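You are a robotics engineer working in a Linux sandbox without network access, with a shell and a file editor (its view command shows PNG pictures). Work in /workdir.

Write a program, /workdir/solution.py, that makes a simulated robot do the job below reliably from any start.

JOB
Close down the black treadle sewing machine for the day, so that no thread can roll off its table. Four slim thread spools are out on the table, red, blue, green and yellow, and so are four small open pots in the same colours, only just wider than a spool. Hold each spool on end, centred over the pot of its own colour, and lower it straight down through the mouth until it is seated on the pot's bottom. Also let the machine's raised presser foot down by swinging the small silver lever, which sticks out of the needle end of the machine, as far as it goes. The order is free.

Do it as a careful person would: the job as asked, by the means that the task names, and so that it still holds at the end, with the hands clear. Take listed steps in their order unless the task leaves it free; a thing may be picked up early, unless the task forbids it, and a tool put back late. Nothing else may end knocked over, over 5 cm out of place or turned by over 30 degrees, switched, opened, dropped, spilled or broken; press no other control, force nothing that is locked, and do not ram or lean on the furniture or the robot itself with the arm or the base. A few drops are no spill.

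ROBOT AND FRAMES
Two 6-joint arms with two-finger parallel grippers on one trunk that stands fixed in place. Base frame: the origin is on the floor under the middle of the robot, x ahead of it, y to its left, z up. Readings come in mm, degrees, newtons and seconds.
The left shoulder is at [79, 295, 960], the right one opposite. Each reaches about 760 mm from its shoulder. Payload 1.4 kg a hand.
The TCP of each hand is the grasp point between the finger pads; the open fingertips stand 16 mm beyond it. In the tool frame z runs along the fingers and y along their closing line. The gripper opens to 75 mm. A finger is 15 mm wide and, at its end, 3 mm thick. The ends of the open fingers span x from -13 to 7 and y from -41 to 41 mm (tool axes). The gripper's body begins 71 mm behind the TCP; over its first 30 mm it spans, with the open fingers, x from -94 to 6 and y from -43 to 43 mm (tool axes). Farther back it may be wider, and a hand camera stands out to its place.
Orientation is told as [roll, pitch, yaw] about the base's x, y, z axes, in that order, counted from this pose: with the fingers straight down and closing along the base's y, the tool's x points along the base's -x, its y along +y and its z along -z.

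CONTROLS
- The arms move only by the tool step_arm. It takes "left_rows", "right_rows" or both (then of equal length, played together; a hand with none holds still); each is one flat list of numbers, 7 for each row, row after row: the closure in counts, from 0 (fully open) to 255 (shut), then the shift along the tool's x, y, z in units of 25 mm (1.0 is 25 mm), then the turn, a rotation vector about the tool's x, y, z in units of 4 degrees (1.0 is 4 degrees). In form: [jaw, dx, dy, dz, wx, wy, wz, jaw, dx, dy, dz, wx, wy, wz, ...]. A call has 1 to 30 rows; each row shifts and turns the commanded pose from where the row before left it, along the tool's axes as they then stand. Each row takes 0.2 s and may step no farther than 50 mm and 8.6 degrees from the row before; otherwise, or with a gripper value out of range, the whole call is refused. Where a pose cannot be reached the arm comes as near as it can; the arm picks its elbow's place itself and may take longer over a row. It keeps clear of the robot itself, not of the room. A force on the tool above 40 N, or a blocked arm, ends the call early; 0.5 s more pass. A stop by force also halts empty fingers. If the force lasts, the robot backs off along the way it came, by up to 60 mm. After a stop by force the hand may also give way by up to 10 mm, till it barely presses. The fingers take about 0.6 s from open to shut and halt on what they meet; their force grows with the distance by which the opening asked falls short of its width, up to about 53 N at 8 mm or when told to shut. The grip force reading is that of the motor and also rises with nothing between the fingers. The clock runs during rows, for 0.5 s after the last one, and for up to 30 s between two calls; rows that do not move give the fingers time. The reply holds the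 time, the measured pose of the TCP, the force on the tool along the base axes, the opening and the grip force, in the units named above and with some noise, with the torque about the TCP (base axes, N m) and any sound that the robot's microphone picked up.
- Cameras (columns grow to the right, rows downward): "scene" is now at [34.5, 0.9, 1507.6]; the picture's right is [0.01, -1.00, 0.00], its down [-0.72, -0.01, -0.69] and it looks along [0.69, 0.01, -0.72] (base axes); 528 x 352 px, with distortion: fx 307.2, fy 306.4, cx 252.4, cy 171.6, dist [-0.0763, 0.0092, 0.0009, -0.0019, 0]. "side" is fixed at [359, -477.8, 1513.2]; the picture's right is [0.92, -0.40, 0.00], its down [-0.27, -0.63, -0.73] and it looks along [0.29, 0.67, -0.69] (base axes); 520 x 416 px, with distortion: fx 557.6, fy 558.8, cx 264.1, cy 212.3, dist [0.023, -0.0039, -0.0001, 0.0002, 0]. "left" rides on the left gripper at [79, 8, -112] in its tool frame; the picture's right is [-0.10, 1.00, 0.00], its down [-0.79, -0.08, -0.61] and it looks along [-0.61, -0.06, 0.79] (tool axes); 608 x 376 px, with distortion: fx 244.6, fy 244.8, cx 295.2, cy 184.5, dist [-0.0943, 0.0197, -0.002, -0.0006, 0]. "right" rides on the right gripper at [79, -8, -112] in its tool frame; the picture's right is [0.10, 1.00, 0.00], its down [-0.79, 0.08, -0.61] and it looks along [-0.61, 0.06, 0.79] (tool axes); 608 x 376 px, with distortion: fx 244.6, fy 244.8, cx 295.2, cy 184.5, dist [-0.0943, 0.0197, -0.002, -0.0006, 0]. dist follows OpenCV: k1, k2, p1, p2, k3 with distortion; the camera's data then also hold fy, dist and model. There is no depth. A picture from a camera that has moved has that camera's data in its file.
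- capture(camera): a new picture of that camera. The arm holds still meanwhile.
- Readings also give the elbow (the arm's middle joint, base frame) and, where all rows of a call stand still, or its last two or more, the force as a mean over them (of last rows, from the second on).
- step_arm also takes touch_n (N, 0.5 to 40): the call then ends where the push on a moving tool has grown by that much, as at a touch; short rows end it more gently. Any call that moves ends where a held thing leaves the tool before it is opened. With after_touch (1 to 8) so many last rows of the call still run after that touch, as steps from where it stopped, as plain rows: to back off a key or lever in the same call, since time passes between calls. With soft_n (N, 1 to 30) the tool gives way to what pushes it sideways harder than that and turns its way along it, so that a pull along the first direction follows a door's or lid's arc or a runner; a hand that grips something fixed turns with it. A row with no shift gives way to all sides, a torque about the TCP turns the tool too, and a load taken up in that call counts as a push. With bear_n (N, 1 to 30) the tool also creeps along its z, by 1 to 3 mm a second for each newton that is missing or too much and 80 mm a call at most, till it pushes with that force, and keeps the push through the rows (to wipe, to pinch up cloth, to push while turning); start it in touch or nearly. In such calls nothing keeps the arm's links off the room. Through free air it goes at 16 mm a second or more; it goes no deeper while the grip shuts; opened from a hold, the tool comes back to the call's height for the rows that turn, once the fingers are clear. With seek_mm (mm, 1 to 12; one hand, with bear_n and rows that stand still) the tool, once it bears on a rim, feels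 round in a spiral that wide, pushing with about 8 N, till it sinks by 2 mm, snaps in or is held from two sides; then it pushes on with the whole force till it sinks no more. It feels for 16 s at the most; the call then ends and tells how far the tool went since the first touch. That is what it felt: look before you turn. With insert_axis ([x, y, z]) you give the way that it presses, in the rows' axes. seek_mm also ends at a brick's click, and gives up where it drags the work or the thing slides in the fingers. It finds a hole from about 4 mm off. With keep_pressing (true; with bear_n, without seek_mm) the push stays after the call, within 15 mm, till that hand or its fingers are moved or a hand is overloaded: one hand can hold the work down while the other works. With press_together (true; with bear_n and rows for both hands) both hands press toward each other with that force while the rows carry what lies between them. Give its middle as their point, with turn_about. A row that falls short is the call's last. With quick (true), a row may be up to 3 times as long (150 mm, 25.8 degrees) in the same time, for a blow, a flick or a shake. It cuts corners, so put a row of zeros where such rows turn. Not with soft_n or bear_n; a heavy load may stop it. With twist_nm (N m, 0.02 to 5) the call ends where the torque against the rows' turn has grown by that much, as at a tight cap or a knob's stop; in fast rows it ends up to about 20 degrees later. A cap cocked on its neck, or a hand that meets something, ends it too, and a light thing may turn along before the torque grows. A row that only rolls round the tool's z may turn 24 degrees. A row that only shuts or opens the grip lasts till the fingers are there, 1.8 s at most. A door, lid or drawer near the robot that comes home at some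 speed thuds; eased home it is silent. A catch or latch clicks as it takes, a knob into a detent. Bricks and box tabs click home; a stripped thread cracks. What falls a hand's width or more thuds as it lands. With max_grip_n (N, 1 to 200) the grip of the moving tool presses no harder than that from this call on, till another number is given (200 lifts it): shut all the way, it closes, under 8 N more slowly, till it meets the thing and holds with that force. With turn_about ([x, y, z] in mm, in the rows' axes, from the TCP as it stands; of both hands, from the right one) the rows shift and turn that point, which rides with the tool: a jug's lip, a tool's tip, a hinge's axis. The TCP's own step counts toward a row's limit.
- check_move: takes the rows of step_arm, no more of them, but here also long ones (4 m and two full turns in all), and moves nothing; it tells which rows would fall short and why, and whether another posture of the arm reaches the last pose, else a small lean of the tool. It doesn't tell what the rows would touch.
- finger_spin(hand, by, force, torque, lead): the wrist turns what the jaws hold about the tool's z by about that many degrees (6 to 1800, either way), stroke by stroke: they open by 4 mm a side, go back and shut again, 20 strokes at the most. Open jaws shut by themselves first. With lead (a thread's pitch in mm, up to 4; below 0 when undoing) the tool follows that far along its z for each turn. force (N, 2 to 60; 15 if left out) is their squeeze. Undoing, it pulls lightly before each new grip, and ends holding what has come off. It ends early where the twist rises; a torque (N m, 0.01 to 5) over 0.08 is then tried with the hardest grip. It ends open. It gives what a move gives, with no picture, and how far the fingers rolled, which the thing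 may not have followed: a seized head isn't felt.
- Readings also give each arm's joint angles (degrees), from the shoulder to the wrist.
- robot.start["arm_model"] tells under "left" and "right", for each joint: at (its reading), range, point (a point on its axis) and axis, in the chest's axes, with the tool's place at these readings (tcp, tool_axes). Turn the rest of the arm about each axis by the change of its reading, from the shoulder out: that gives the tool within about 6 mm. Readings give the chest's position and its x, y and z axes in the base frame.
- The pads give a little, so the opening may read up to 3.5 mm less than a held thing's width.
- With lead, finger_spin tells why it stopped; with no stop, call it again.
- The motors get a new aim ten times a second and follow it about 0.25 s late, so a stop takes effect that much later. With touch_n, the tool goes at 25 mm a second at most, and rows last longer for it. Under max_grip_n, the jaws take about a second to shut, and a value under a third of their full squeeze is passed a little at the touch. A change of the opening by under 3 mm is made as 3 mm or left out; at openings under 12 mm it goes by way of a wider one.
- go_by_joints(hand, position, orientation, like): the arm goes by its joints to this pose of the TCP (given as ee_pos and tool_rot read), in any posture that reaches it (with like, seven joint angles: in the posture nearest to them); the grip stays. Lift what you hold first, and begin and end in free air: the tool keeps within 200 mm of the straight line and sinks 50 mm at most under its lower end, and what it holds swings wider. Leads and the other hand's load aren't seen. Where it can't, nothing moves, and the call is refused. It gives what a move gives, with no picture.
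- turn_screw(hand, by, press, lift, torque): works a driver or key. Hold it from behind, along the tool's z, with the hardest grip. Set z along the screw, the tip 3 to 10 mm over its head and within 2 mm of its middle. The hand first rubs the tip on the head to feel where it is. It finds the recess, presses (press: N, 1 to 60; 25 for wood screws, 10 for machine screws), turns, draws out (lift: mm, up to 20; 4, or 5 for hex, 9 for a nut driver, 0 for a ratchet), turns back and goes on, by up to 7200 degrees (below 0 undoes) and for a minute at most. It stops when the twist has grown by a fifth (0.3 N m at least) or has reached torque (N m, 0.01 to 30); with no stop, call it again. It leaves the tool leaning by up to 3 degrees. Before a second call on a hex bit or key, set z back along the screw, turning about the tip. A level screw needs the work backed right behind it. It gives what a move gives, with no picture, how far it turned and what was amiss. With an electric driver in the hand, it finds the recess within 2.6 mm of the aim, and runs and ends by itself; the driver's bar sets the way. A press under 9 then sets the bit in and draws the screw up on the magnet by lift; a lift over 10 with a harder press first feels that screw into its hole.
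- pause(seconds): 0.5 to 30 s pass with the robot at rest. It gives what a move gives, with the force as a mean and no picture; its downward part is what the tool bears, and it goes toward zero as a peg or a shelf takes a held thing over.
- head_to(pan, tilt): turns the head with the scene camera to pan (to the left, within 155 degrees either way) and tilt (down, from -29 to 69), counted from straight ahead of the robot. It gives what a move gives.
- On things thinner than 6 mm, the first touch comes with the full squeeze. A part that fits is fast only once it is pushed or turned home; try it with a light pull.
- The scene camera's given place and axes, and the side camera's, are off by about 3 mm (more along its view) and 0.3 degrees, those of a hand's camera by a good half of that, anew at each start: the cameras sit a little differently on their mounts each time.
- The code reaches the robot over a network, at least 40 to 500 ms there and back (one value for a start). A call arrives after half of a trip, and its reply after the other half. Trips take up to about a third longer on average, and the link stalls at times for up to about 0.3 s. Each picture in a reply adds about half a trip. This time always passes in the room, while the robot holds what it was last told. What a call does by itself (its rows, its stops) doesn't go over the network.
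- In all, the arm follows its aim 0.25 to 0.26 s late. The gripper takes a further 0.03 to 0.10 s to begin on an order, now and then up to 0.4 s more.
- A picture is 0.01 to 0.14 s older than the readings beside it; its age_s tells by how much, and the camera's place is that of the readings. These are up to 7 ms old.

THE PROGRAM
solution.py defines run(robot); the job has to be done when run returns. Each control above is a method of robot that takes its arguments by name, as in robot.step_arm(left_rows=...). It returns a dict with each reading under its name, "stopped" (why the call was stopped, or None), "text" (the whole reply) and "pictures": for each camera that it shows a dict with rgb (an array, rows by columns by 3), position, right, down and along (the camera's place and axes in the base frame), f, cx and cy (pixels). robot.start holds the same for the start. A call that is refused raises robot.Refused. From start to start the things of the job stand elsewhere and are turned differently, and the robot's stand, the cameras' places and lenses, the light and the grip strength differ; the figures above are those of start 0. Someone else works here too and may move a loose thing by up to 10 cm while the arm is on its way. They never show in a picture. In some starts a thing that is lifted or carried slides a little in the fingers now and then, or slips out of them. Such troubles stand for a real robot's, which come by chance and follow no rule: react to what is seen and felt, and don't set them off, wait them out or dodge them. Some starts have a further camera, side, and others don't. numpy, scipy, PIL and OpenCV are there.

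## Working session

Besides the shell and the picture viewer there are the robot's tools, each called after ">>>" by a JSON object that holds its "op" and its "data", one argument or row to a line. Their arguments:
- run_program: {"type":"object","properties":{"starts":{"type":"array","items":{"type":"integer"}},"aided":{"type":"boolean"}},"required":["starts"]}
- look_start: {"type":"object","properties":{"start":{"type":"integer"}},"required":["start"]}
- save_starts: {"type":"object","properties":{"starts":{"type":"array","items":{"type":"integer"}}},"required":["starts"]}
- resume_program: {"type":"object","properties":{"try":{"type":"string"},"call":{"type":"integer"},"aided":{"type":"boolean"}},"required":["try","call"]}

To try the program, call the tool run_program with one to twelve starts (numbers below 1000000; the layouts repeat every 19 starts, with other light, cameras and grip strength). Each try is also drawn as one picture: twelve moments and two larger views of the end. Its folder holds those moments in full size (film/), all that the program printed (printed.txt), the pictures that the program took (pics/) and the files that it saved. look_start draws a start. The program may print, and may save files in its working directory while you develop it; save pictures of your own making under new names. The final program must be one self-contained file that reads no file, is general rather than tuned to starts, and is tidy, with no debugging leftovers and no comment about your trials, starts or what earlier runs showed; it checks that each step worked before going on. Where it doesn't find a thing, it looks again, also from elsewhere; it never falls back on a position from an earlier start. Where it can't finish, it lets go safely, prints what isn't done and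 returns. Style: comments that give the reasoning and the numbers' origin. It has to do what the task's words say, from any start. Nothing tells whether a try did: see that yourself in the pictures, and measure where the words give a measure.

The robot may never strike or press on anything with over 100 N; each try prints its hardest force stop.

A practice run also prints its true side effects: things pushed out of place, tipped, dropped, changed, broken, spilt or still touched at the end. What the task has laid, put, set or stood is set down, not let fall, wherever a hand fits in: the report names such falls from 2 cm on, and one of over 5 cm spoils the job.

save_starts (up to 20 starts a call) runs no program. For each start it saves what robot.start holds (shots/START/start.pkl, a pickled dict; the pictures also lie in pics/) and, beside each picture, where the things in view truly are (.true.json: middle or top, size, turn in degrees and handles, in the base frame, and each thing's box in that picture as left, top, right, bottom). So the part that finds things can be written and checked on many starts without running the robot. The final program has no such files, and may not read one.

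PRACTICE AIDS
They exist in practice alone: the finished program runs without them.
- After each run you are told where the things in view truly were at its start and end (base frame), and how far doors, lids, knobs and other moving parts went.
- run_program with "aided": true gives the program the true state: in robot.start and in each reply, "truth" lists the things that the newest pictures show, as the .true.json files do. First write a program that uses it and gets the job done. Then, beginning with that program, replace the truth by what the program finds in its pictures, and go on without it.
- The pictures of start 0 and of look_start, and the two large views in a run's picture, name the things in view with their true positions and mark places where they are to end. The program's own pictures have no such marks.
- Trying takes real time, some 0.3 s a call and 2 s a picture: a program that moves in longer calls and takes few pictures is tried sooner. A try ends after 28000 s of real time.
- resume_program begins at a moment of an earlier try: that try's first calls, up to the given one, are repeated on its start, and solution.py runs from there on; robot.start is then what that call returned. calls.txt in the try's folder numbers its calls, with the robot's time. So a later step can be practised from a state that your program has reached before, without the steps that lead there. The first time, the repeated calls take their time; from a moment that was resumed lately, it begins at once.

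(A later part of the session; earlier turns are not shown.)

View /workdir/runs/031_start200127/film.png

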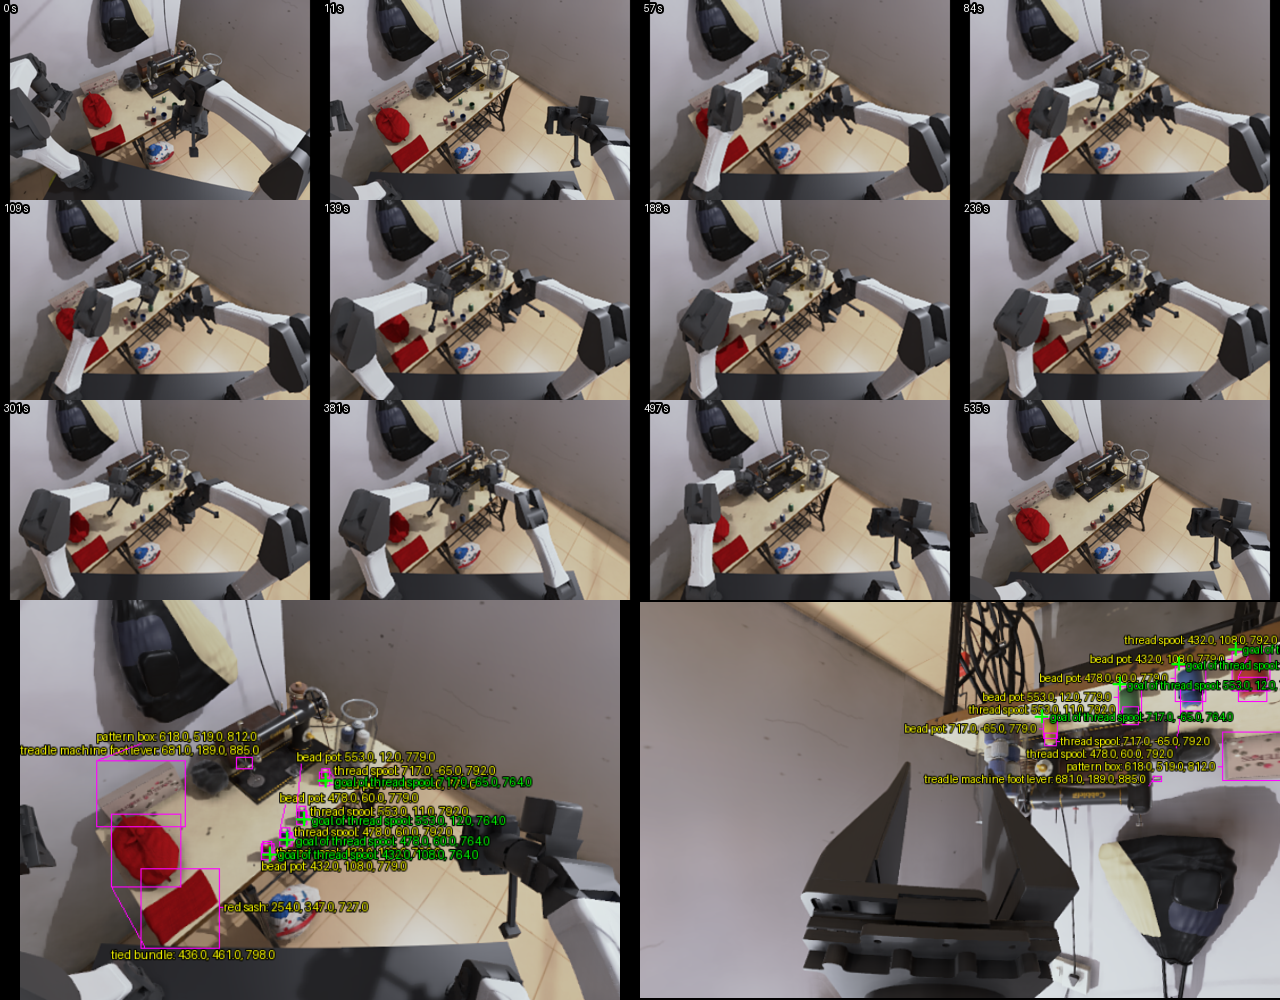

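>>> {"op": "run_program", "data": {
  "starts": [147765,711172,804272,842214,642355,22026,367582,54311,638049,234017,257122,650709]
}}

```text
start 147765: the program ran to its end; ended at 433 s after 235 calls; force stops 0; side effects: none; picture: runs/032_start147765/film.png
truly, at the start (base frame, mm): thread spool middle [490.0, 193.0, 788.0], turned -165.0 degrees; bead pot middle [463.0, 117.0, 779.0], turned -174.0 degrees; thread spool middle [559.0, 140.0, 788.0], turned 7.0 degrees; bead pot middle [495.0, 57.0, 779.0], turned -45.0 degrees; thread spool middle [639.0, 33.0, 788.0], turned 30.0 degrees; bead pot middle [579.0, 8.0, 779.0], turned 42.0 degrees; thread spool middle [665.0, -61.0, 788.0], turned 41.0 degrees; bead pot middle [721.0, -82.0, 779.0], turned 156.0 degrees; treadle machine foot lever middle [686.0, 194.0, 847.0], turned to 50.0 degrees (shut 0.0, open 50.0); tied bundle middle [436.0, 461.0, 798.0], turned -45.0 degrees; red sash middle [254.0, 347.0, 727.0], its own corners [[176.0, 344.0, 605.0], [292.0, 226.0, 761.0], [386.0, 294.0, 762.0], [258.0, 421.0, 627.0]], 54% lying open; pattern box middle [618.0, 519.0, 812.0], turned -45.0 degrees
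truly, at the end (base frame, mm): thread spool middle [460.0, 121.0, 792.0], turned -174.0 degrees; bead pot middle [460.0, 120.0, 779.0], turned -170.0 degrees; thread spool middle [492.0, 59.0, 792.0], turned -5.0 degrees; bead pot middle [491.0, 59.0, 779.0], turned -42.0 degrees; thread spool middle [572.0, 13.0, 792.0], turned 36.0 degrees; bead pot middle [572.0, 13.0, 779.0], turned 46.0 degrees; thread spool middle [716.0, -84.0, 792.0], turned 26.0 degrees; bead pot middle [716.0, -84.0, 779.0], turned 158.0 degrees; treadle machine foot lever middle [681.0, 189.0, 885.0], turned to 0.0 degrees (shut 0.0, open 50.0); tied bundle middle [436.0, 461.0, 798.0], turned -45.0 degrees; red sash middle [254.0, 347.0, 727.0], its own corners [[176.0, 344.0, 605.0], [292.0, 226.0, 761.0], [386.0, 294.0, 762.0], [258.0, 421.0, 627.0]], 54% lying open; pattern box middle [618.0, 519.0, 812.0], turned -45.0 degrees
truly, parts that move: treadle machine foot lever turns from 0 (shut) to 50 (open) degrees: 50 at the start, -0 to 50 on the way, 0 at the end; treadle machine needle bar slides from 0 (shut) to 28 (open) mm: 0 at the start, 0 to 0 on the way, 0 at the end; treadle machine presser foot slides from 0 (shut) to 12 (open) mm: 11.5 at the start, 0 to 11.5 on the way, 0 at the end; treadle machine stitch dial turns from 0 (shut) to 140 (open) degrees: 0 at the start, 0 to 0 on the way, 0 at the end

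start 711172: the program ran to its end; ended at 474 s after 275 calls; force stops 0; side effects: none; picture: runs/032_start711172/film.png
truly, at the start (base frame, mm): thread spool middle [490.0, 193.0, 788.0], turned -165.0 degrees; bead pot middle [463.0, 117.0, 779.0], turned -174.0 degrees; thread spool middle [559.0, 140.0, 788.0], turned 7.0 degrees; bead pot middle [495.0, 57.0, 779.0], turned -45.0 degrees; thread spool middle [639.0, 33.0, 788.0], turned 30.0 degrees; bead pot middle [579.0, 8.0, 779.0], turned 42.0 degrees; thread spool middle [665.0, -61.0, 788.0], turned 41.0 degrees; bead pot middle [721.0, -83.0, 779.0], turned 156.0 degrees; treadle machine foot lever middle [687.0, 194.0, 847.0], turned to 50.0 degrees (shut 0.0, open 50.0); tied bundle middle [436.0, 461.0, 798.0], turned -45.0 degrees; red sash middle [254.0, 347.0, 727.0], its own corners [[176.0, 344.0, 605.0], [292.0, 226.0, 761.0], [386.0, 294.0, 762.0], [258.0, 421.0, 627.0]], 54% lying open; pattern box middle [618.0, 519.0, 812.0], turned -45.0 degrees
truly, at the end (base frame, mm): thread spool middle [459.0, 116.0, 792.0], turned -174.0 degrees; bead pot middle [459.0, 116.0, 779.0], turned -172.0 degrees; thread spool middle [509.0, 43.0, 792.0], turned -4.0 degrees; bead pot middle [509.0, 43.0, 779.0], turned -47.0 degrees; thread spool middle [575.0, 87.0, 792.0], turned 33.0 degrees; bead pot middle [575.0, 87.0, 779.0], turned 44.0 degrees; thread spool middle [710.0, -87.0, 792.0], turned 25.0 degrees; bead pot middle [710.0, -87.0, 779.0], turned 158.0 degrees; treadle machine foot lever middle [681.0, 189.0, 885.0], turned to -0.0 degrees (shut 0.0, open 50.0); tied bundle middle [436.0, 461.0, 798.0], turned -45.0 degrees; red sash middle [254.0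, 347.0, 727.0], its own corners [[176.0, 344.0, 605.0], [292.0, 226.0, 761.0], [386.0, 294.0, 762.0], [258.0, 421.0, 627.0]], 54% lying open; pattern box middle [618.0, 519.0, 812.0], turned -45.0 degrees
truly, parts that move: treadle machine foot lever turns from 0 (shut) to 50 (open) degrees: 50 at the start, -0 to 50 on the way, -0 at the end; treadle machine needle bar slides from 0 (shut) to 28 (open) mm: 0 at the start, 0 to 0 on the way, 0 at the end; treadle machine presser foot slides from 0 (shut) to 12 (open) mm: 11.5 at the start, 0 to 11.5 on the way, 0 at the end; treadle machine stitch dial turns from 0 (shut) to 140 (open) degrees: 0 at the start, 0 to 0 on the way, 0 at the end

start 804272: the program ran to its end; ended at 402 s after 235 calls; force stops 0; side effects: none; picture: runs/032_start804272/film.png
truly, at the start (base frame, mm): thread spool middle [490.0, 193.0, 788.0], turned -165.0 degrees; bead pot middle [463.0, 117.0, 779.0], turned -174.0 degrees; thread spool middle [559.0, 140.0, 788.0], turned 7.0 degrees; bead pot middle [495.0, 57.0, 779.0], turned -45.0 degrees; thread spool middle [639.0, 33.0, 788.0], turned 30.0 degrees; bead pot middle [579.0, 8.0, 779.0], turned 42.0 degrees; thread spool middle [665.0, -61.0, 788.0], turned 41.0 degrees; bead pot middle [721.0, -83.0, 779.0], turned 156.0 degrees; treadle machine foot lever middle [687.0, 194.0, 847.0], turned to 50.0 degrees (shut 0.0, open 50.0); tied bundle middle [436.0, 461.0, 798.0], turned -45.0 degrees; red sash middle [254.0, 347.0, 727.0], its own corners [[176.0, 344.0, 605.0], [292.0, 226.0, 761.0], [386.0, 294.0, 762.0], [258.0, 421.0, 627.0]], 54% lying open; pattern box middle [618.0, 519.0, 812.0], turned -45.0 degrees
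truly, at the end (base frame, mm): thread spool middle [459.0, 119.0, 792.0], turned -175.0 degrees; bead pot middle [459.0, 119.0, 779.0], turned -173.0 degrees; thread spool middle [496.0, 56.0, 792.0], turned -4.0 degrees; bead pot middle [495.0, 57.0, 779.0], turned -42.0 degrees; thread spool middle [572.0, 15.0, 792.0], turned 35.0 degrees; bead pot middle [571.0, 15.0, 779.0], turned 45.0 degrees; thread spool middle [709.0, -86.0, 792.0], turned 26.0 degrees; bead pot middle [709.0, -86.0, 779.0], turned 160.0 degrees; treadle machine foot lever middle [681.0, 189.0, 885.0], turned to 0.0 degrees (shut 0.0, open 50.0); tied bundle middle [436.0, 461.0, 798.0], turned -45.0 degrees; red sash middle [254.0, 347.0, 727.0], its own corners [[176.0, 344.0, 605.0], [292.0, 226.0, 761.0], [386.0, 294.0, 762.0], [258.0, 421.0, 627.0]], 54% lying open; pattern box middle [618.0, 519.0, 812.0], turned -45.0 degrees
truly, parts that move: treadle machine foot lever turns from 0 (shut) to 50 (open) degrees: 50 at the start, -0 to 50 on the way, 0 at the end; treadle machine needle bar slides from 0 (shut) to 28 (open) mm: 0 at the start, 0 to 0 on the way, 0 at the end; treadle machine presser foot slides from 0 (shut) to 12 (open) mm: 11.5 at the start, 0 to 11.5 on the way, 0 at the end; treadle machine stitch dial turns from 0 (shut) to 140 (open) degrees: 0 at the start, 0 to 0 on the way, 0 at the end

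start 842214: the program ran to its end; ended at 470 s after 235 calls; force stops 0; side effects: none; picture: runs/032_start842214/film.png
truly, at the start (base frame, mm): thread spool middle [473.0, 98.0, 788.0], turned 24.0 degrees; bead pot middle [443.0, 35.0, 779.0], turned -114.0 degrees; thread spool middle [537.0, 46.0, 788.0], turned 12.0 degrees; bead pot middle [513.0, -5.0, 779.0], turned 85.0 degrees; thread spool middle [598.0, -8.0, 788.0], turned 88.0 degrees; bead pot middle [580.0, -66.0, 779.0], turned 173.0 degrees; thread spool middle [673.0, -100.0, 788.0], turned -13.0 degrees; bead pot middle [653.0, -165.0, 779.0], turned -96.0 degrees; treadle machine foot lever middle [687.0, 124.0, 847.0], turned to 50.0 degrees (shut 0.0, open 50.0); red sash middle [254.0, 277.0, 727.0], its own corners [[176.0, 273.0, 605.0], [292.0, 156.0, 761.0], [386.0, 224.0, 762.0], [258.0, 350.0, 627.0]], 54% lying open; tied bundle middle [436.0, 390.0, 798.0], turned -45.0 degrees; treadle machine needle bar middle [718.0, 103.0, 881.0], slid to 0.0 (shut 0.0, open 28.0)
truly, at the end (base frame, mm): thread spool middle [437.0, 37.0, 792.0], turned 14.0 degrees; bead pot middle [436.0, 38.0, 779.0], turned -111.0 degrees; thread spool middle [506.0, 0.0, 792.0], turned -34.0 degrees; bead pot middle [506.0, 1.0, 779.0], turned 88.0 degrees; thread spool middle [570.0, -69.0, 792.0], turned 84.0 degrees; bead pot middle [570.0, -69.0, 779.0], turned 178.0 degrees; thread spool middle [646.0, -165.0, 792.0], turned -20.0 degrees; bead pot middle [646.0, -165.0, 779.0], turned -95.0 degrees; treadle machine foot lever middle [681.0, 118.0, 885.0], turned to 0.0 degrees (shut 0.0, open 50.0); tied bundle middle [436.0, 390.0, 798.0], turned -45.0 degrees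; red sash middle [254.0, 277.0, 727.0], its own corners [[176.0, 273.0, 605.0], [292.0, 156.0, 761.0], [386.0, 224.0, 762.0], [258.0, 350.0, 627.0]], 54% lying open; pattern box middle [618.0, 449.0, 812.0], turned -45.0 degrees
truly, parts that move: treadle machine foot lever turns from 0 (shut) to 50 (open) degrees: 50 at the start, -0 to 50 on the way, 0 at the end; treadle machine needle bar slides from 0 (shut) to 28 (open) mm: 0 at the start, 0 to 0 on the way, 0 at the end; treadle machine presser foot slides from 0 (shut) to 12 (open) mm: 11.5 at the start, 0 to 11.5 on the way, 0 at the end; treadle machine stitch dial turns from 0 (shut) to 140 (open) degrees: 0 at the start, 0 to 0 on the way, 0 at the end

start 642355: the program ran to its end; ended at 391 s after 232 calls; force stops 0; side effects: none; picture: runs/032_start642355/film.png
truly, at the start (base frame, mm): thread spool middle [520.0, 102.0, 788.0], turned -114.0 degrees; bead pot middle [477.0, 62.0, 779.0], turned -56.0 degrees; thread spool middle [559.0, 50.0, 788.0], turned -45.0 degrees; bead pot middle [518.0, -25.0, 779.0], turned 156.0 degrees; thread spool middle [609.0, 22.0, 788.0], turned -1.0 degrees; bead pot middle [559.0, -78.0, 779.0], turned -45.0 degrees; thread spool middle [699.0, -99.0, 788.0], turned -40.0 degrees; bead pot middle [603.0, -114.0, 779.0], turned -75.0 degrees; treadle machine foot lever middle [687.0, 124.0, 847.0], turned to 50.0 degrees (shut 0.0, open 50.0); red sash middle [254.0, 277.0, 727.0], its own corners [[176.0, 273.0, 605.0], [292.0, 156.0, 761.0], [386.0, 224.0, 762.0], [258.0, 350.0, 627.0]], 54% lying open; tied bundle middle [436.0, 390.0, 798.0], turned -45.0 degrees; treadle machine needle bar middle [718.0, 103.0, 881.0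], slid to 0.0 (shut 0.0, open 28.0)
truly, at the end (base frame, mm): thread spool middle [470.0, 65.0, 792.0], turned -133.0 degrees; bead pot middle [470.0, 66.0, 779.0], turned -62.0 degrees; thread spool middle [513.0, -17.0, 792.0], turned -52.0 degrees; bead pot middle [513.0, -17.0, 779.0], turned 161.0 degrees; thread spool middle [553.0, -75.0, 792.0], turned 7.0 degrees; bead pot middle [553.0, -75.0, 779.0], turned -45.0 degrees; thread spool middle [598.0, -116.0, 792.0], turned -73.0 degrees; bead pot middle [598.0, -116.0, 779.0], turned -76.0 degrees; treadle machine foot lever middle [681.0, 118.0, 885.0], turned to 0.0 degrees (shut 0.0, open 50.0); tied bundle middle [436.0, 390.0, 798.0], turned -45.0 degrees; red sash middle [254.0, 277.0, 727.0], its own corners [[176.0, 273.0, 605.0], [292.0, 156.0, 761.0], [386.0, 224.0, 762.0], [258.0, 350.0, 627.0]], 54% lying open; pattern box middle [618.0, 449.0, 812.0], turned -45.0 degrees
truly, parts that move: treadle machine foot lever turns from 0 (shut) to 50 (open) degrees: 50 at the start, -0 to 50 on the way, 0 at the end; treadle machine needle bar slides from 0 (shut) to 28 (open) mm: 0 at the start, 0 to 0 on the way, 0 at the end; treadle machine presser foot slides from 0 (shut) to 12 (open) mm: 11.5 at the start, 0 to 11.5 on the way, 0 at the end; treadle machine stitch dial turns from 0 (shut) to 140 (open) degrees: 0 at the start, 0 to 0 on the way, 0 at the end

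start 22026: the program ran to its end; ended at 449 s after 239 calls; force stops 0; side effects: none; picture: runs/032_start22026/film.png
truly, at the start (base frame, mm): thread spool middle [457.0, 185.0, 788.0], turned 90.0 degrees; bead pot middle [410.0, 133.0, 779.0], turned -87.0 degrees; thread spool middle [576.0, 125.0, 788.0], turned 33.0 degrees; bead pot middle [516.0, 94.0, 779.0], turned -47.0 degrees; thread spool middle [626.0, 43.0, 788.0], turned 11.0 degrees; bead pot middle [553.0, 36.0, 779.0], turned -94.0 degrees; thread spool middle [667.0, -33.0, 788.0], turned -87.0 degrees; bead pot middle [677.0, -107.0, 779.0], turned 148.0 degrees; treadle machine foot lever middle [686.0, 194.0, 847.0], turned to 50.0 degrees (shut 0.0, open 50.0); red sash middle [254.0, 347.0, 727.0], its own corners [[176.0, 344.0, 605.0], [292.0, 226.0, 761.0], [386.0, 294.0, 762.0], [258.0, 421.0, 627.0]], 54% lying open; tied bundle middle [436.0, 461.0, 798.0], turned -45.0 degrees; treadle machine needle bar middle [718.0, 173.0, 881.0], slid to 0.0 (shut 0.0, open 28.0)
truly, at the end (base frame, mm): thread spool middle [405.0, 133.0, 792.0], turned 83.0 degrees; bead pot middle [405.0, 134.0, 779.0], turned -89.0 degrees; thread spool middle [513.0, 96.0, 792.0], turned 11.0 degrees; bead pot middle [512.0, 95.0, 779.0], turned -47.0 degrees; thread spool middle [544.0, 42.0, 792.0], turned 8.0 degrees; bead pot middle [543.0, 42.0, 779.0], turned -93.0 degrees; thread spool middle [672.0, -111.0, 792.0], turned -93.0 degrees; bead pot middle [671.0, -111.0, 779.0], turned 149.0 degrees; treadle machine foot lever middle [681.0, 189.0, 885.0], turned to 0.0 degrees (shut 0.0, open 50.0); tied bundle middle [436.0, 461.0, 798.0], turned -45.0 degrees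; red sash middle [254.0, 347.0, 727.0], its own corners [[176.0, 344.0, 605.0], [292.0, 226.0, 761.0], [386.0, 294.0, 762.0], [258.0, 421.0, 627.0]], 54% lying open; pattern box middle [618.0, 519.0, 812.0], turned -45.0 degrees
truly, parts that move: treadle machine foot lever turns from 0 (shut) to 50 (open) degrees: 50 at the start, -0 to 50 on the way, 0 at the end; treadle machine needle bar slides from 0 (shut) to 28 (open) mm: 0 at the start, 0 to 0 on the way, 0 at the end; treadle machine presser foot slides from 0 (shut) to 12 (open) mm: 11.5 at the start, 0 to 11.5 on the way, 0 at the end; treadle machine stitch dial turns from 0 (shut) to 140 (open) degrees: 0 at the start, 0 to 0 on the way, 0 at the end

start 367582: the program ran to its end; ended at 393 s after 246 calls; force stops 0; side effects: none; picture: runs/032_start367582/film.png
truly, at the start (base frame, mm): thread spool middle [463.0, 166.0, 788.0], turned 158.0 degrees; bead pot middle [433.0, 106.0, 779.0], turned -79.0 degrees; thread spool middle [581.0, 106.0, 788.0], turned 28.0 degrees; bead pot middle [525.0, 55.0, 779.0], turned 26.0 degrees; thread spool middle [622.0, 57.0, 788.0], turned -45.0 degrees; bead pot middle [575.0, 19.0, 779.0], turned 170.0 degrees; thread spool middle [672.0, 31.0, 788.0], turned 50.0 degrees; bead pot middle [692.0, -78.0, 779.0], turned -49.0 degrees; treadle machine foot lever middle [687.0, 194.0, 847.0], turned to 50.0 degrees (shut 0.0, open 50.0); red sash middle [254.0, 347.0, 727.0], its own corners [[176.0, 344.0, 605.0], [292.0, 226.0, 761.0], [386.0, 294.0, 762.0], [258.0, 421.0, 627.0]], 54% lying open; tied bundle middle [436.0, 461.0, 798.0], turned -45.0 degrees
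truly, at the end (base frame, mm): thread spool middle [431.0, 107.0, 792.0], turned 151.0 degrees; bead pot middle [431.0, 108.0, 779.0], turned -75.0 degrees; thread spool middle [526.0, 56.0, 792.0], turned 20.0 degrees; bead pot middle [525.0, 57.0, 779.0], turned 29.0 degrees; thread spool middle [572.0, 22.0, 792.0], turned -38.0 degrees; bead pot middle [571.0, 22.0, 779.0], turned 175.0 degrees; thread spool middle [688.0, -80.0, 792.0], turned 48.0 degrees; bead pot middle [687.0, -80.0, 779.0], turned -41.0 degrees; treadle machine foot lever middle [681.0, 189.0, 885.0], turned to 0.0 degrees (shut 0.0, open 50.0); tied bundle middle [436.0, 461.0, 798.0], turned -45.0 degrees; red sash middle [254.0, 347.0, 727.0], its own corners [[176.0, 344.0, 605.0], [292.0, 226.0, 761.0], [386.0, 294.0, 762.0], [258.0, 421.0, 627.0]], 54% lying open; pattern box middle [618.0, 519.0, 812.0], turned -45.0 degrees
truly, parts that move: treadle machine foot lever turns from 0 (shut) to 50 (open) degrees: 50 at the start, -0 to 50 on the way, 0 at the end; treadle machine needle bar slides from 0 (shut) to 28 (open) mm: 0 at the start, 0 to 0 on the way, 0 at the end; treadle machine presser foot slides from 0 (shut) to 12 (open) mm: 11.5 at the start, 0 to 11.5 on the way, 0 at the end; treadle machine stitch dial turns from 0 (shut) to 140 (open) degrees: 0 at the start, 0 to 0 on the way, 0 at the end

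start 54311: the program ran to its end; ended at 497 s after 232 calls; force stops 0; side effects: none; picture: runs/032_start54311/film.png
truly, at the start (base frame, mm): thread spool middle [506.0, 192.0, 788.0], turned 74.0 degrees; bead pot middle [458.0, 120.0, 779.0], turned 101.0 degrees; thread spool middle [569.0, 93.0, 788.0], turned 26.0 degrees; bead pot middle [508.0, 81.0, 779.0], turned 94.0 degrees; thread spool middle [622.0, 57.0, 788.0], turned -45.0 degrees; bead pot middle [593.0, 16.0, 779.0], turned -9.0 degrees; thread spool middle [693.0, -114.0, 788.0], turned -167.0 degrees; bead pot middle [653.0, -70.0, 779.0], turned -68.0 degrees; treadle machine foot lever middle [686.0, 194.0, 847.0], turned to 50.0 degrees (shut 0.0, open 50.0); tied bundle middle [436.0, 461.0, 798.0], turned -45.0 degrees; red sash middle [254.0, 347.0, 727.0], its own corners [[176.0, 344.0, 605.0], [292.0, 226.0, 761.0], [386.0, 294.0, 762.0], [258.0, 421.0, 627.0]], 54% lying open; pattern box middle [618.0, 519.0, 812.0], turned -45.0 degrees
truly, at the end (base frame, mm): thread spool middle [449.0, 123.0, 792.0], turned 65.0 degrees; bead pot middle [448.0, 124.0, 779.0], turned 98.0 degrees; thread spool middle [500.0, 84.0, 792.0], turned 20.0 degrees; bead pot middle [500.0, 85.0, 779.0], turned 97.0 degrees; thread spool middle [586.0, 10.0, 792.0], turned -40.0 degrees; bead pot middle [586.0, 10.0, 779.0], turned -8.0 degrees; thread spool middle [642.0, -76.0, 792.0], turned -137.0 degrees; bead pot middle [642.0, -76.0, 779.0], turned -72.0 degrees; treadle machine foot lever middle [681.0, 189.0, 885.0], turned to 0.0 degrees (shut 0.0, open 50.0); tied bundle middle [436.0, 461.0, 798.0], turned -45.0 degrees; red sash middle [254.0, 347.0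, 727.0], its own corners [[176.0, 344.0, 605.0], [292.0, 226.0, 761.0], [386.0, 294.0, 762.0], [258.0, 421.0, 627.0]], 54% lying open; pattern box middle [618.0, 519.0, 812.0], turned -45.0 degrees
truly, parts that move: treadle machine foot lever turns from 0 (shut) to 50 (open) degrees: 50 at the start, -0 to 50 on the way, 0 at the end; treadle machine needle bar slides from 0 (shut) to 28 (open) mm: 0 at the start, 0 to 0 on the way, 0 at the end; treadle machine presser foot slides from 0 (shut) to 12 (open) mm: 11.5 at the start, 0 to 11.5 on the way, 0 at the end; treadle machine stitch dial turns from 0 (shut) to 140 (open) degrees: 0 at the start, 0 to 0 on the way, 0 at the end

start 638049: the program ran to its end; ended at 585 s after 336 calls; force stops 0; side effects: none; picture: runs/032_start638049/film.png
truly, at the start (base frame, mm): thread spool middle [499.0, 105.0, 788.0], turned 46.0 degrees; bead pot middle [507.0, 50.0, 779.0], turned 121.0 degrees; thread spool middle [581.0, 2.0, 788.0], turned 135.0 degrees; bead pot middle [505.0, -15.0, 779.0], turned -58.0 degrees; thread spool middle [574.0, -121.0, 788.0], turned -44.0 degrees; bead pot middle [489.0, -83.0, 779.0], turned -10.0 degrees; thread spool middle [564.0, -199.0, 788.0], turned 49.0 degrees; bead pot middle [476.0, -211.0, 779.0], turned 18.0 degrees; treadle machine foot lever middle [723.0, -48.0, 847.0], turned to 50.0 degrees (shut 0.0, open 50.0); thread cop middle [509.0, -368.0, 921.0], turned -90.0 degrees; thread cop middle [510.0, -363.0, 876.0], turned -90.0 degrees; thread cop middle [554.0, -346.0, 921.0], turned -90.0 degrees; thread cop middle [511.0, -359.0, 831.0], turned -90.0 degrees; thread cop middle [558.0, -348.0, 876.0], turned -90.0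 degrees; tall plastic jar middle [538.0, -370.0, 887.0], turned -90.0 degrees; thread cop middle [551.0, -396.0, 921.0], turned -90.0 degrees
truly, at the end (base frame, mm): thread spool middle [505.0, 53.0, 792.0], turned 85.0 degrees; bead pot middle [505.0, 52.0, 779.0], turned 118.0 degrees; thread spool middle [499.0, -12.0, 792.0], turned 130.0 degrees; bead pot middle [498.0, -11.0, 779.0], turned -57.0 degrees; thread spool middle [484.0, -83.0, 792.0], turned -39.0 degrees; bead pot middle [484.0, -83.0, 779.0], turned -10.0 degrees; thread spool middle [503.0, -197.0, 792.0], turned 51.0 degrees; bead pot middle [502.0, -197.0, 779.0], turned 27.0 degrees; treadle machine foot lever middle [715.0, -48.0, 885.0], turned to 0.0 degrees (shut 0.0, open 50.0); thread cop middle [509.0, -368.0, 921.0], turned -90.0 degrees; thread cop middle [510.0, -363.0, 876.0], turned -90.0 degrees; thread cop middle [554.0, -346.0, 921.0], turned -90.0 degrees; thread cop middle [551.0, -396.0, 921.0], turned -90.0 degrees; thread cop middle [511.0, -359.0, 831.0], turned -90.0 degrees; tall plastic jar middle [538.0, -370.0, 887.0], turned -90.0 degrees; thread cop middle [546.0, -397.0, 876.0], turned -90.0 degrees
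truly, parts that move: treadle machine foot lever turns from 0 (shut) to 50 (open) degrees: 50 at the start, -0 to 50 on the way, 0 at the end; treadle machine needle bar slides from 0 (shut) to 28 (open) mm: 0 at the start, 0 to 0 on the way, 0 at the end; treadle machine presser foot slides from 0 (shut) to 12 (open) mm: 11.5 at the start, 0 to 11.5 on the way, 0 at the end; treadle machine stitch dial turns from 0 (shut) to 140 (open) degrees: 0 at the start, 0 to 0 on the way, 0 at the end
the yellow pot has been moved

start 234017: the program ran to its end; ended at 389 s after 245 calls; force stops 0; side effects: none; picture: runs/032_start234017/film.png
truly, at the start (base frame, mm): thread spool middle [460.0, 115.0, 788.0], turned -171.0 degrees; bead pot middle [476.0, 56.0, 779.0], turned -159.0 degrees; thread spool middle [571.0, 37.0, 788.0], turned 152.0 degrees; bead pot middle [488.0, -17.0, 779.0], turned 78.0 degrees; thread spool middle [633.0, -19.0, 788.0], turned -24.0 degrees; bead pot middle [578.0, -71.0, 779.0], turned -84.0 degrees; thread spool middle [701.0, -86.0, 788.0], turned 46.0 degrees; bead pot middle [722.0, -134.0, 779.0], turned -13.0 degrees; treadle machine foot lever middle [687.0, 123.0, 847.0], turned to 50.0 degrees (shut 0.0, open 50.0); red sash middle [254.0, 276.0, 727.0], its own corners [[176.0, 273.0, 605.0], [292.0, 155.0, 761.0], [386.0, 223.0, 762.0], [258.0, 350.0, 627.0]], 54% lying open; tied bundle middle [436.0, 390.0, 798.0], turned -45.0 degrees; treadle machine needle bar middle [718.0, 102.0, 881.0], slid to 0.0 (shut 0.0, open 28.0)
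truly, at the end (base frame, mm): thread spool middle [477.0, 58.0, 792.0], turned -161.0 degrees; bead pot middle [477.0, 59.0, 779.0], turned -155.0 degrees; thread spool middle [483.0, -15.0, 792.0], turned 141.0 degrees; bead pot middle [483.0, -14.0, 779.0], turned 78.0 degrees; thread spool middle [574.0, -76.0, 792.0], turned -21.0 degrees; bead pot middle [574.0, -76.0, 779.0], turned -82.0 degrees; thread spool middle [716.0, -135.0, 792.0], turned 35.0 degrees; bead pot middle [715.0, -135.0, 779.0], turned -8.0 degrees; treadle machine foot lever middle [681.0, 118.0, 885.0], turned to 0.0 degrees (shut 0.0, open 50.0); tied bundle middle [436.0, 390.0, 798.0], turned -45.0 degrees; red sash middle [254.0, 276.0, 727.0], its own corners [[176.0, 273.0, 605.0], [292.0, 155.0, 761.0], [386.0, 223.0, 762.0], [258.0, 350.0, 627.0]], 54% lying open; pattern box middle [618.0, 448.0, 812.0], turned -45.0 degrees
truly, parts that move: treadle machine foot lever turns from 0 (shut) to 50 (open) degrees: 50 at the start, -0 to 50 on the way, 0 at the end; treadle machine needle bar slides from 0 (shut) to 28 (open) mm: 0 at the start, 0 to 0 on the way, 0 at the end; treadle machine presser foot slides from 0 (shut) to 12 (open) mm: 11.5 at the start, 0 to 11.5 on the way, 0 at the end; treadle machine stitch dial turns from 0 (shut) to 140 (open) degrees: 0 at the start, 0 to 0 on the way, 0 at the end

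start 257122: the program ran to its end; ended at 403 s after 238 calls; force stops 0; side effects: none; picture: runs/032_start257122/film.png
truly, at the start (base frame, mm): thread spool middle [480.0, 179.0, 788.0], turned 78.0 degrees; bead pot middle [442.0, 134.0, 779.0], turned -119.0 degrees; thread spool middle [537.0, 130.0, 788.0], turned 97.0 degrees; bead pot middle [477.0, 72.0, 779.0], turned -53.0 degrees; thread spool middle [602.0, 36.0, 788.0], turned -52.0 degrees; bead pot middle [535.0, 19.0, 779.0], turned -98.0 degrees; thread spool middle [648.0, 14.0, 788.0], turned -116.0 degrees; bead pot middle [620.0, -85.0, 779.0], turned 15.0 degrees; treadle machine foot lever middle [686.0, 194.0, 847.0], turned to 50.0 degrees (shut 0.0, open 50.0); tied bundle middle [436.0, 461.0, 798.0], turned -45.0 degrees; red sash middle [254.0, 347.0, 727.0], its own corners [[176.0, 344.0, 605.0], [292.0, 226.0, 761.0], [386.0, 294.0, 762.0], [258.0, 421.0, 627.0]], 54% lying open; pattern box middle [618.0, 519.0, 812.0], turned -45.0 degrees
truly, at the end (base frame, mm): thread spool middle [434.0, 136.0, 792.0], turned 57.0 degrees; bead pot middle [433.0, 136.0, 779.0], turned -115.0 degrees; thread spool middle [476.0, 71.0, 792.0], turned 85.0 degrees; bead pot middle [476.0, 71.0, 779.0], turned -56.0 degrees; thread spool middle [527.0, 22.0, 792.0], turned -57.0 degrees; bead pot middle [527.0, 22.0, 779.0], turned -102.0 degrees; thread spool middle [611.0, -86.0, 792.0], turned -122.0 degrees; bead pot middle [610.0, -87.0, 779.0], turned 21.0 degrees; treadle machine foot lever middle [681.0, 189.0, 885.0], turned to 0.0 degrees (shut 0.0, open 50.0); tied bundle middle [436.0, 461.0, 798.0], turned -45.0 degrees; red sash middle [254.0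, 347.0, 727.0], its own corners [[176.0, 344.0, 605.0], [292.0, 226.0, 761.0], [386.0, 294.0, 762.0], [258.0, 421.0, 627.0]], 54% lying open
truly, parts that move: treadle machine foot lever turns from 0 (shut) to 50 (open) degrees: 50 at the start, -0 to 50 on the way, 0 at the end; treadle machine needle bar slides from 0 (shut) to 28 (open) mm: 0 at the start, 0 to 0 on the way, 0 at the end; treadle machine presser foot slides from 0 (shut) to 12 (open) mm: 11.5 at the start, 0 to 11.5 on the way, 0 at the end; treadle machine stitch dial turns from 0 (shut) to 140 (open) degrees: 0 at the start, 0 to 0 on the way, 0 at the end

start 650709: the program ran to its end; ended at 497 s after 255 calls; force stops 0; side effects: none; picture: runs/032_start650709/film.png
truly, at the start (base frame, mm): thread spool middle [512.0, 182.0, 788.0], turned -115.0 degrees; bead pot middle [415.0, 129.0, 779.0], turned -130.0 degrees; thread spool middle [565.0, 132.0, 788.0], turned 71.0 degrees; bead pot middle [482.0, 64.0, 779.0], turned -167.0 degrees; thread spool middle [607.0, 70.0, 788.0], turned 22.0 degrees; bead pot middle [567.0, -25.0, 779.0], turned 102.0 degrees; thread spool middle [714.0, -65.0, 788.0], turned -90.0 degrees; bead pot middle [672.0, -103.0, 779.0], turned 130.0 degrees; treadle machine foot lever middle [687.0, 194.0, 847.0], turned to 50.0 degrees (shut 0.0, open 50.0); tied bundle middle [436.0, 461.0, 798.0], turned -45.0 degrees; red sash middle [254.0, 347.0, 727.0], its own corners [[176.0, 344.0, 605.0], [292.0, 226.0, 761.0], [386.0, 294.0, 762.0], [258.0, 421.0, 627.0]], 54% lying open; pattern box middle [618.0, 519.0, 812.0], turned -45.0 degrees
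truly, at the end (base frame, mm): thread spool middle [413.0, 131.0, 792.0], turned -129.0 degrees; bead pot middle [413.0, 131.0, 779.0], turned -127.0 degrees; thread spool middle [480.0, 65.0, 792.0], turned 59.0 degrees; bead pot middle [480.0, 65.0, 779.0], turned -168.0 degrees; thread spool middle [562.0, -23.0, 792.0], turned 12.0 degrees; bead pot middle [562.0, -23.0, 779.0], turned 105.0 degrees; thread spool middle [660.0, -107.0, 792.0], turned -86.0 degrees; bead pot middle [659.0, -107.0, 779.0], turned 128.0 degrees; treadle machine foot lever middle [681.0, 189.0, 885.0], turned to 0.0 degrees (shut 0.0, open 50.0); tied bundle middle [436.0, 461.0, 798.0], turned -45.0 degrees; red sash middle [254.0, 347.0, 727.0], its own corners [[176.0, 344.0, 605.0], [292.0, 226.0, 761.0], [386.0, 294.0, 762.0], [258.0, 421.0, 627.0]], 54% lying open
truly, parts that move: treadle machine foot lever turns from 0 (shut) to 50 (open) degrees: 50 at the start, -0 to 50 on the way, 0 at the end; treadle machine needle bar slides from 0 (shut) to 28 (open) mm: 0 at the start, 0 to 0 on the way, 0 at the end; treadle machine presser foot slides from 0 (shut) to 12 (open) mm: 11.5 at the start, 0 to 11.5 on the way, 0 at the end; treadle machine stitch dial turns from 0 (shut) to 140 (open) degrees: 0 at the start, 0 to 0 on the way, 0 at the end
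```

```bash
cd /workdir && cmp solution.py final_v4.py && echo same; for d in runs/032_*; do echo "== $d: $(cat $d/printed.txt)"; done; ls runs/032_start711172; ls runs/032_start711172/pics | wc -l; ls runs/032_start711172/film; head -c 1500 runs/032_start711172/calls.txt; echo; cat rp2.py; cat x7.py | head -60
```

```text
same
== runs/032_start147765: 
== runs/032_start22026: 
== runs/032_start234017: 
== runs/032_start257122: 
== runs/032_start367582: 
== runs/032_start54311: 
== runs/032_start638049: the yellow pot has been moved
== runs/032_start642355: 
== runs/032_start650709: 
== runs/032_start711172: 
== runs/032_start804272: 
== runs/032_start842214: 
calls.txt
film
film.png
pics
printed.txt
solution.py
264
00_0s.png
01_9s.png
02_50s.png
03_73s.png
04_96s.png
05_123s.png
06_171s.png
07_214s.png
08_268s.png
09_335s.png
10_441s.png
11_474s.png
1 1.3 s step_arm
2 2.6 s step_arm
3 3.6 s go_by_joints
4 5.1 s go_by_joints
5 6.4 s head_to
6 6.6 s capture
7 7.5 s capture
8 8.9 s capture
9 12.6 s go_by_joints
10 19.2 s step_arm
11 19.4 s capture
12 21.1 s step_arm
13 22.0 s go_by_joints
14 28.6 s step_arm
15 30.3 s step_arm
16 30.4 s capture
17 31.9 s go_by_joints
18 34.9 s step_arm
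19 35.1 s capture
20 35.4 s capture
21 38.7 s step_arm
22 38.8 s capture
23 42.0 s step_arm
24 42.1 s capture
25 42.5 s capture
26 45.7 s step_arm
27 50.0 s step_arm
28 50.1 s capture
29 50.5 s capture
30 51.6 s go_by_joints
31 56.7 s step_arm
32 56.8 s capture
33 57.1 s capture
34 61.4 s step_arm
35 61.5 s capture
36 61.8 s capture
37 64.5 s step_arm
38 64.7 s capture
39 65.0 s capture
40 67.9 s step_arm
41 70.8 s step_arm
42 73.4 s step_arm
43 73.5 s capture
44 73.9 s capture
45 76.2 s step_arm
46 78.3 s step_arm
47 78.4 s capture
48 78.7 s capture
49 81.8 s step_arm
50 84.7 s step_arm
51 87.5 s step_arm
52 87.7 s capture
53 88.2 s capture
54 90.5 s step_arm
55 92.7 s step_arm
56 92.9 s capture
57 93.2 s capture
58 95.7 s step_arm
59 95.8 s capture
60 96.2 s capture
61 99.1 s step_arm
62 101.7 s step_arm
63 104.3 s step_arm
64 104.5 s capture
65 104.8 s capture
66 107.2 s step_arm
67 109.5 s step_arm
68 109.6 s capture
69 110.0 s capture
70 113.1 s step_arm
71 116.2 s step_arm
72 118.4 s step_arm
73 118.5 s capture
74 118.9 s capture
75 122.8 s step_arm
76 122.9 s capture
77 123.3 s capture
78 126.9 s step_arm
79 127.0 s capture
80 127.4 s c
"""rp2.py RUNDIR STARTPKL [calls] [extra]: replay a final-build try from its pictures (joints rebuilt from camera poses)"""
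import sys,glob,pickle,json,os,cv2,numpy as np
from PIL import Image
from replay import load,unstrip
d=sys.argv[1]
G=load(open(sys.argv[4]).read() if len(sys.argv)>4 else '')
frame,inverse=G['frame'],G['inverse']
def pic(f):
    j=json.load(open(f[:-4]+'.json')); j={k:(np.array(v) if isinstance(v,list) else v) for k,v in j.items()}
    j['rgb']=np.array(Image.open(f).convert('RGB')); return j
calls=[l.split()[-1] for l in open(d+'/calls.txt')]
files=[f for f in sorted(glob.glob(d+'/pics/*.png')) if not os.path.basename(f).startswith('000')]
it=iter(files); shot={k+1:next(it) for k,c in enumerate(calls) if c=='capture'}
cam=lambda f: os.path.basename(f)[4:-4]
class Fake:
    class Refused(Exception): pass
    def __init__(s):
        p=pickle.load(open(sys.argv[2],'rb')); s.start=unstrip(p[0][2]) if isinstance(p,list) else p
        s.start.pop('truth',None)
        s.start['pictures']={c:pic(f'{d}/pics/000_{c}.png') for c in s.start['pictures']}
        s.k=0; s.state={k:v for k,v in s.start.items() if k not in('pictures','arm_model')}
        s.arms={h:G['Arm'](s,h) for h in('left','right')}
        s.mount={h:inverse(a.fk(a.q))@G['picture_pose'](s.start['pictures'][h]) for h,a in s.arms.items()}
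        for h in s.mount: s.mount[h][:3,3]=G['LENS'][h]
        s.pose={h:a.fk(a.q) for h,a in s.arms.items()}
    def put(s,h,pose):
        s.pose[h]=pose; r=pose[:3,:3]@G['FINGERS_DOWN']
        s.state[h+'_ee_pos']=pose[:3,3].round(2).tolist()
        s.state[h+'_tool_rot']=np.degrees([np.arctan2(r[2,1],r[2,2]),-np.arcsin(r[2,0]),np.arctan2(r[1,0],r[0,0])]).round(2).tolist()
        s.state[h+'_joint angles']=np.insert(s.arms[h].ik(pose),2,0).round(2).tolist()
    def __getattr__(s,name):
        def call(**kw):
            s.k+=1
            if s.k>len(calls): raise SystemExit
            if calls[s.k-1]!=name or (name=='capture' and cam(shot[s.k])!=kw['camera']):
                print('diverged at',s.k,calls[s.k-1],shot.get(s.k),name,kw.get('camera')); raise SystemExit
            if name=='capture': return {'pictures':{kw['camera']:pic(shot[s.k])}}
            h=kw.get('hand') or ('left' if 'left_rows' in kw else 'right')
            if name=='go_by_joints':
                r,p,y=kw['orientation']; t=G['turn']
                s.put(h,frame(kw['position'],t([0,0,y])@t([0,p,0])@t([r,0,0])@G['FINGERS_DOWN']))
            elif name=='step_arm':
                rows=np.array(kw[h+'_rows']).reshape(-1,7); arm=G['JOB'].arms[h]; pose=arm.fk(arm.command)
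                for r in rows: pose=pose@G['twist'](r[1:]*[25,25,25,4,4,4])
                if abs(rows[:,1:]).sum()>1e-6: s.put(h,pose)
                s.state[h+'_grip_width']=(23.0 if not G['JOB'].foot_down and sum(bool(x.pot) for x in G['JOB'].world.spools.values())<4 else 17.) if rows[-1,0]==255 else 75*(1-rows[-1,0]/255)
            k=s.k+1
            while k in shot:
                c=cam(shot[k])
                if c in s.mount: s.put(c,G['picture_pose'](json.load(open(shot[k][:-4]+'.json')))@inverse(s.mount[c]))
                k+=1
            return dict(s.state)
        return call
want=[int(x) for x in sys.argv[3].split(',') if x] if len(sys.argv)>3 else []
def over(w):
    if w.robot.n in want: Image.fromarray(G['overlay'](w)).save(f'v/o_{w.robot.n}.png')
    if want and w.robot.n>=max(want): raise SystemExit
G['OVER']=over
G['run'](Fake())

def _enter(self, arm, spool, pot, watch):
    import __main__ as M
    fake = self.robot.robot; world = self.world
    note('== enter (from log)', spool.name)
    def step():
        arm.hear(self.robot.step_arm(**{arm.side + '_rows': [arm.jaw, 0, 0, 0, 0, 0, 0]})); arm.command = arm.q.copy(); world.follow_arms()
    def place(): return arm.heading() @ (world.foot(spool) - world.foot(pot) - POT_H * UP)
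    while True:
        n = 0
        while M.calls[fake.k] == 'step_arm': step(); n += 1
        if n >= 3: world.loosen(pot, 3 * World.STANDING)
        while M.calls[fake.k] == 'capture': world.look(M.cam(M.shot[fake.k + 1]))
        note('      steps', n, 'pot', world.foot(pot), 'spool', world.foot(spool))
        if n >= 3:
            if -4.5 < place()[2] < -2.5:
                step(); world.loosen(pot, 2 * World.STANDING)
                while M.calls[fake.k] == 'capture': world.look(M.cam(M.shot[fake.k + 1]))
            if place()[2] < -4.5: return
Job.enter = _enter
```

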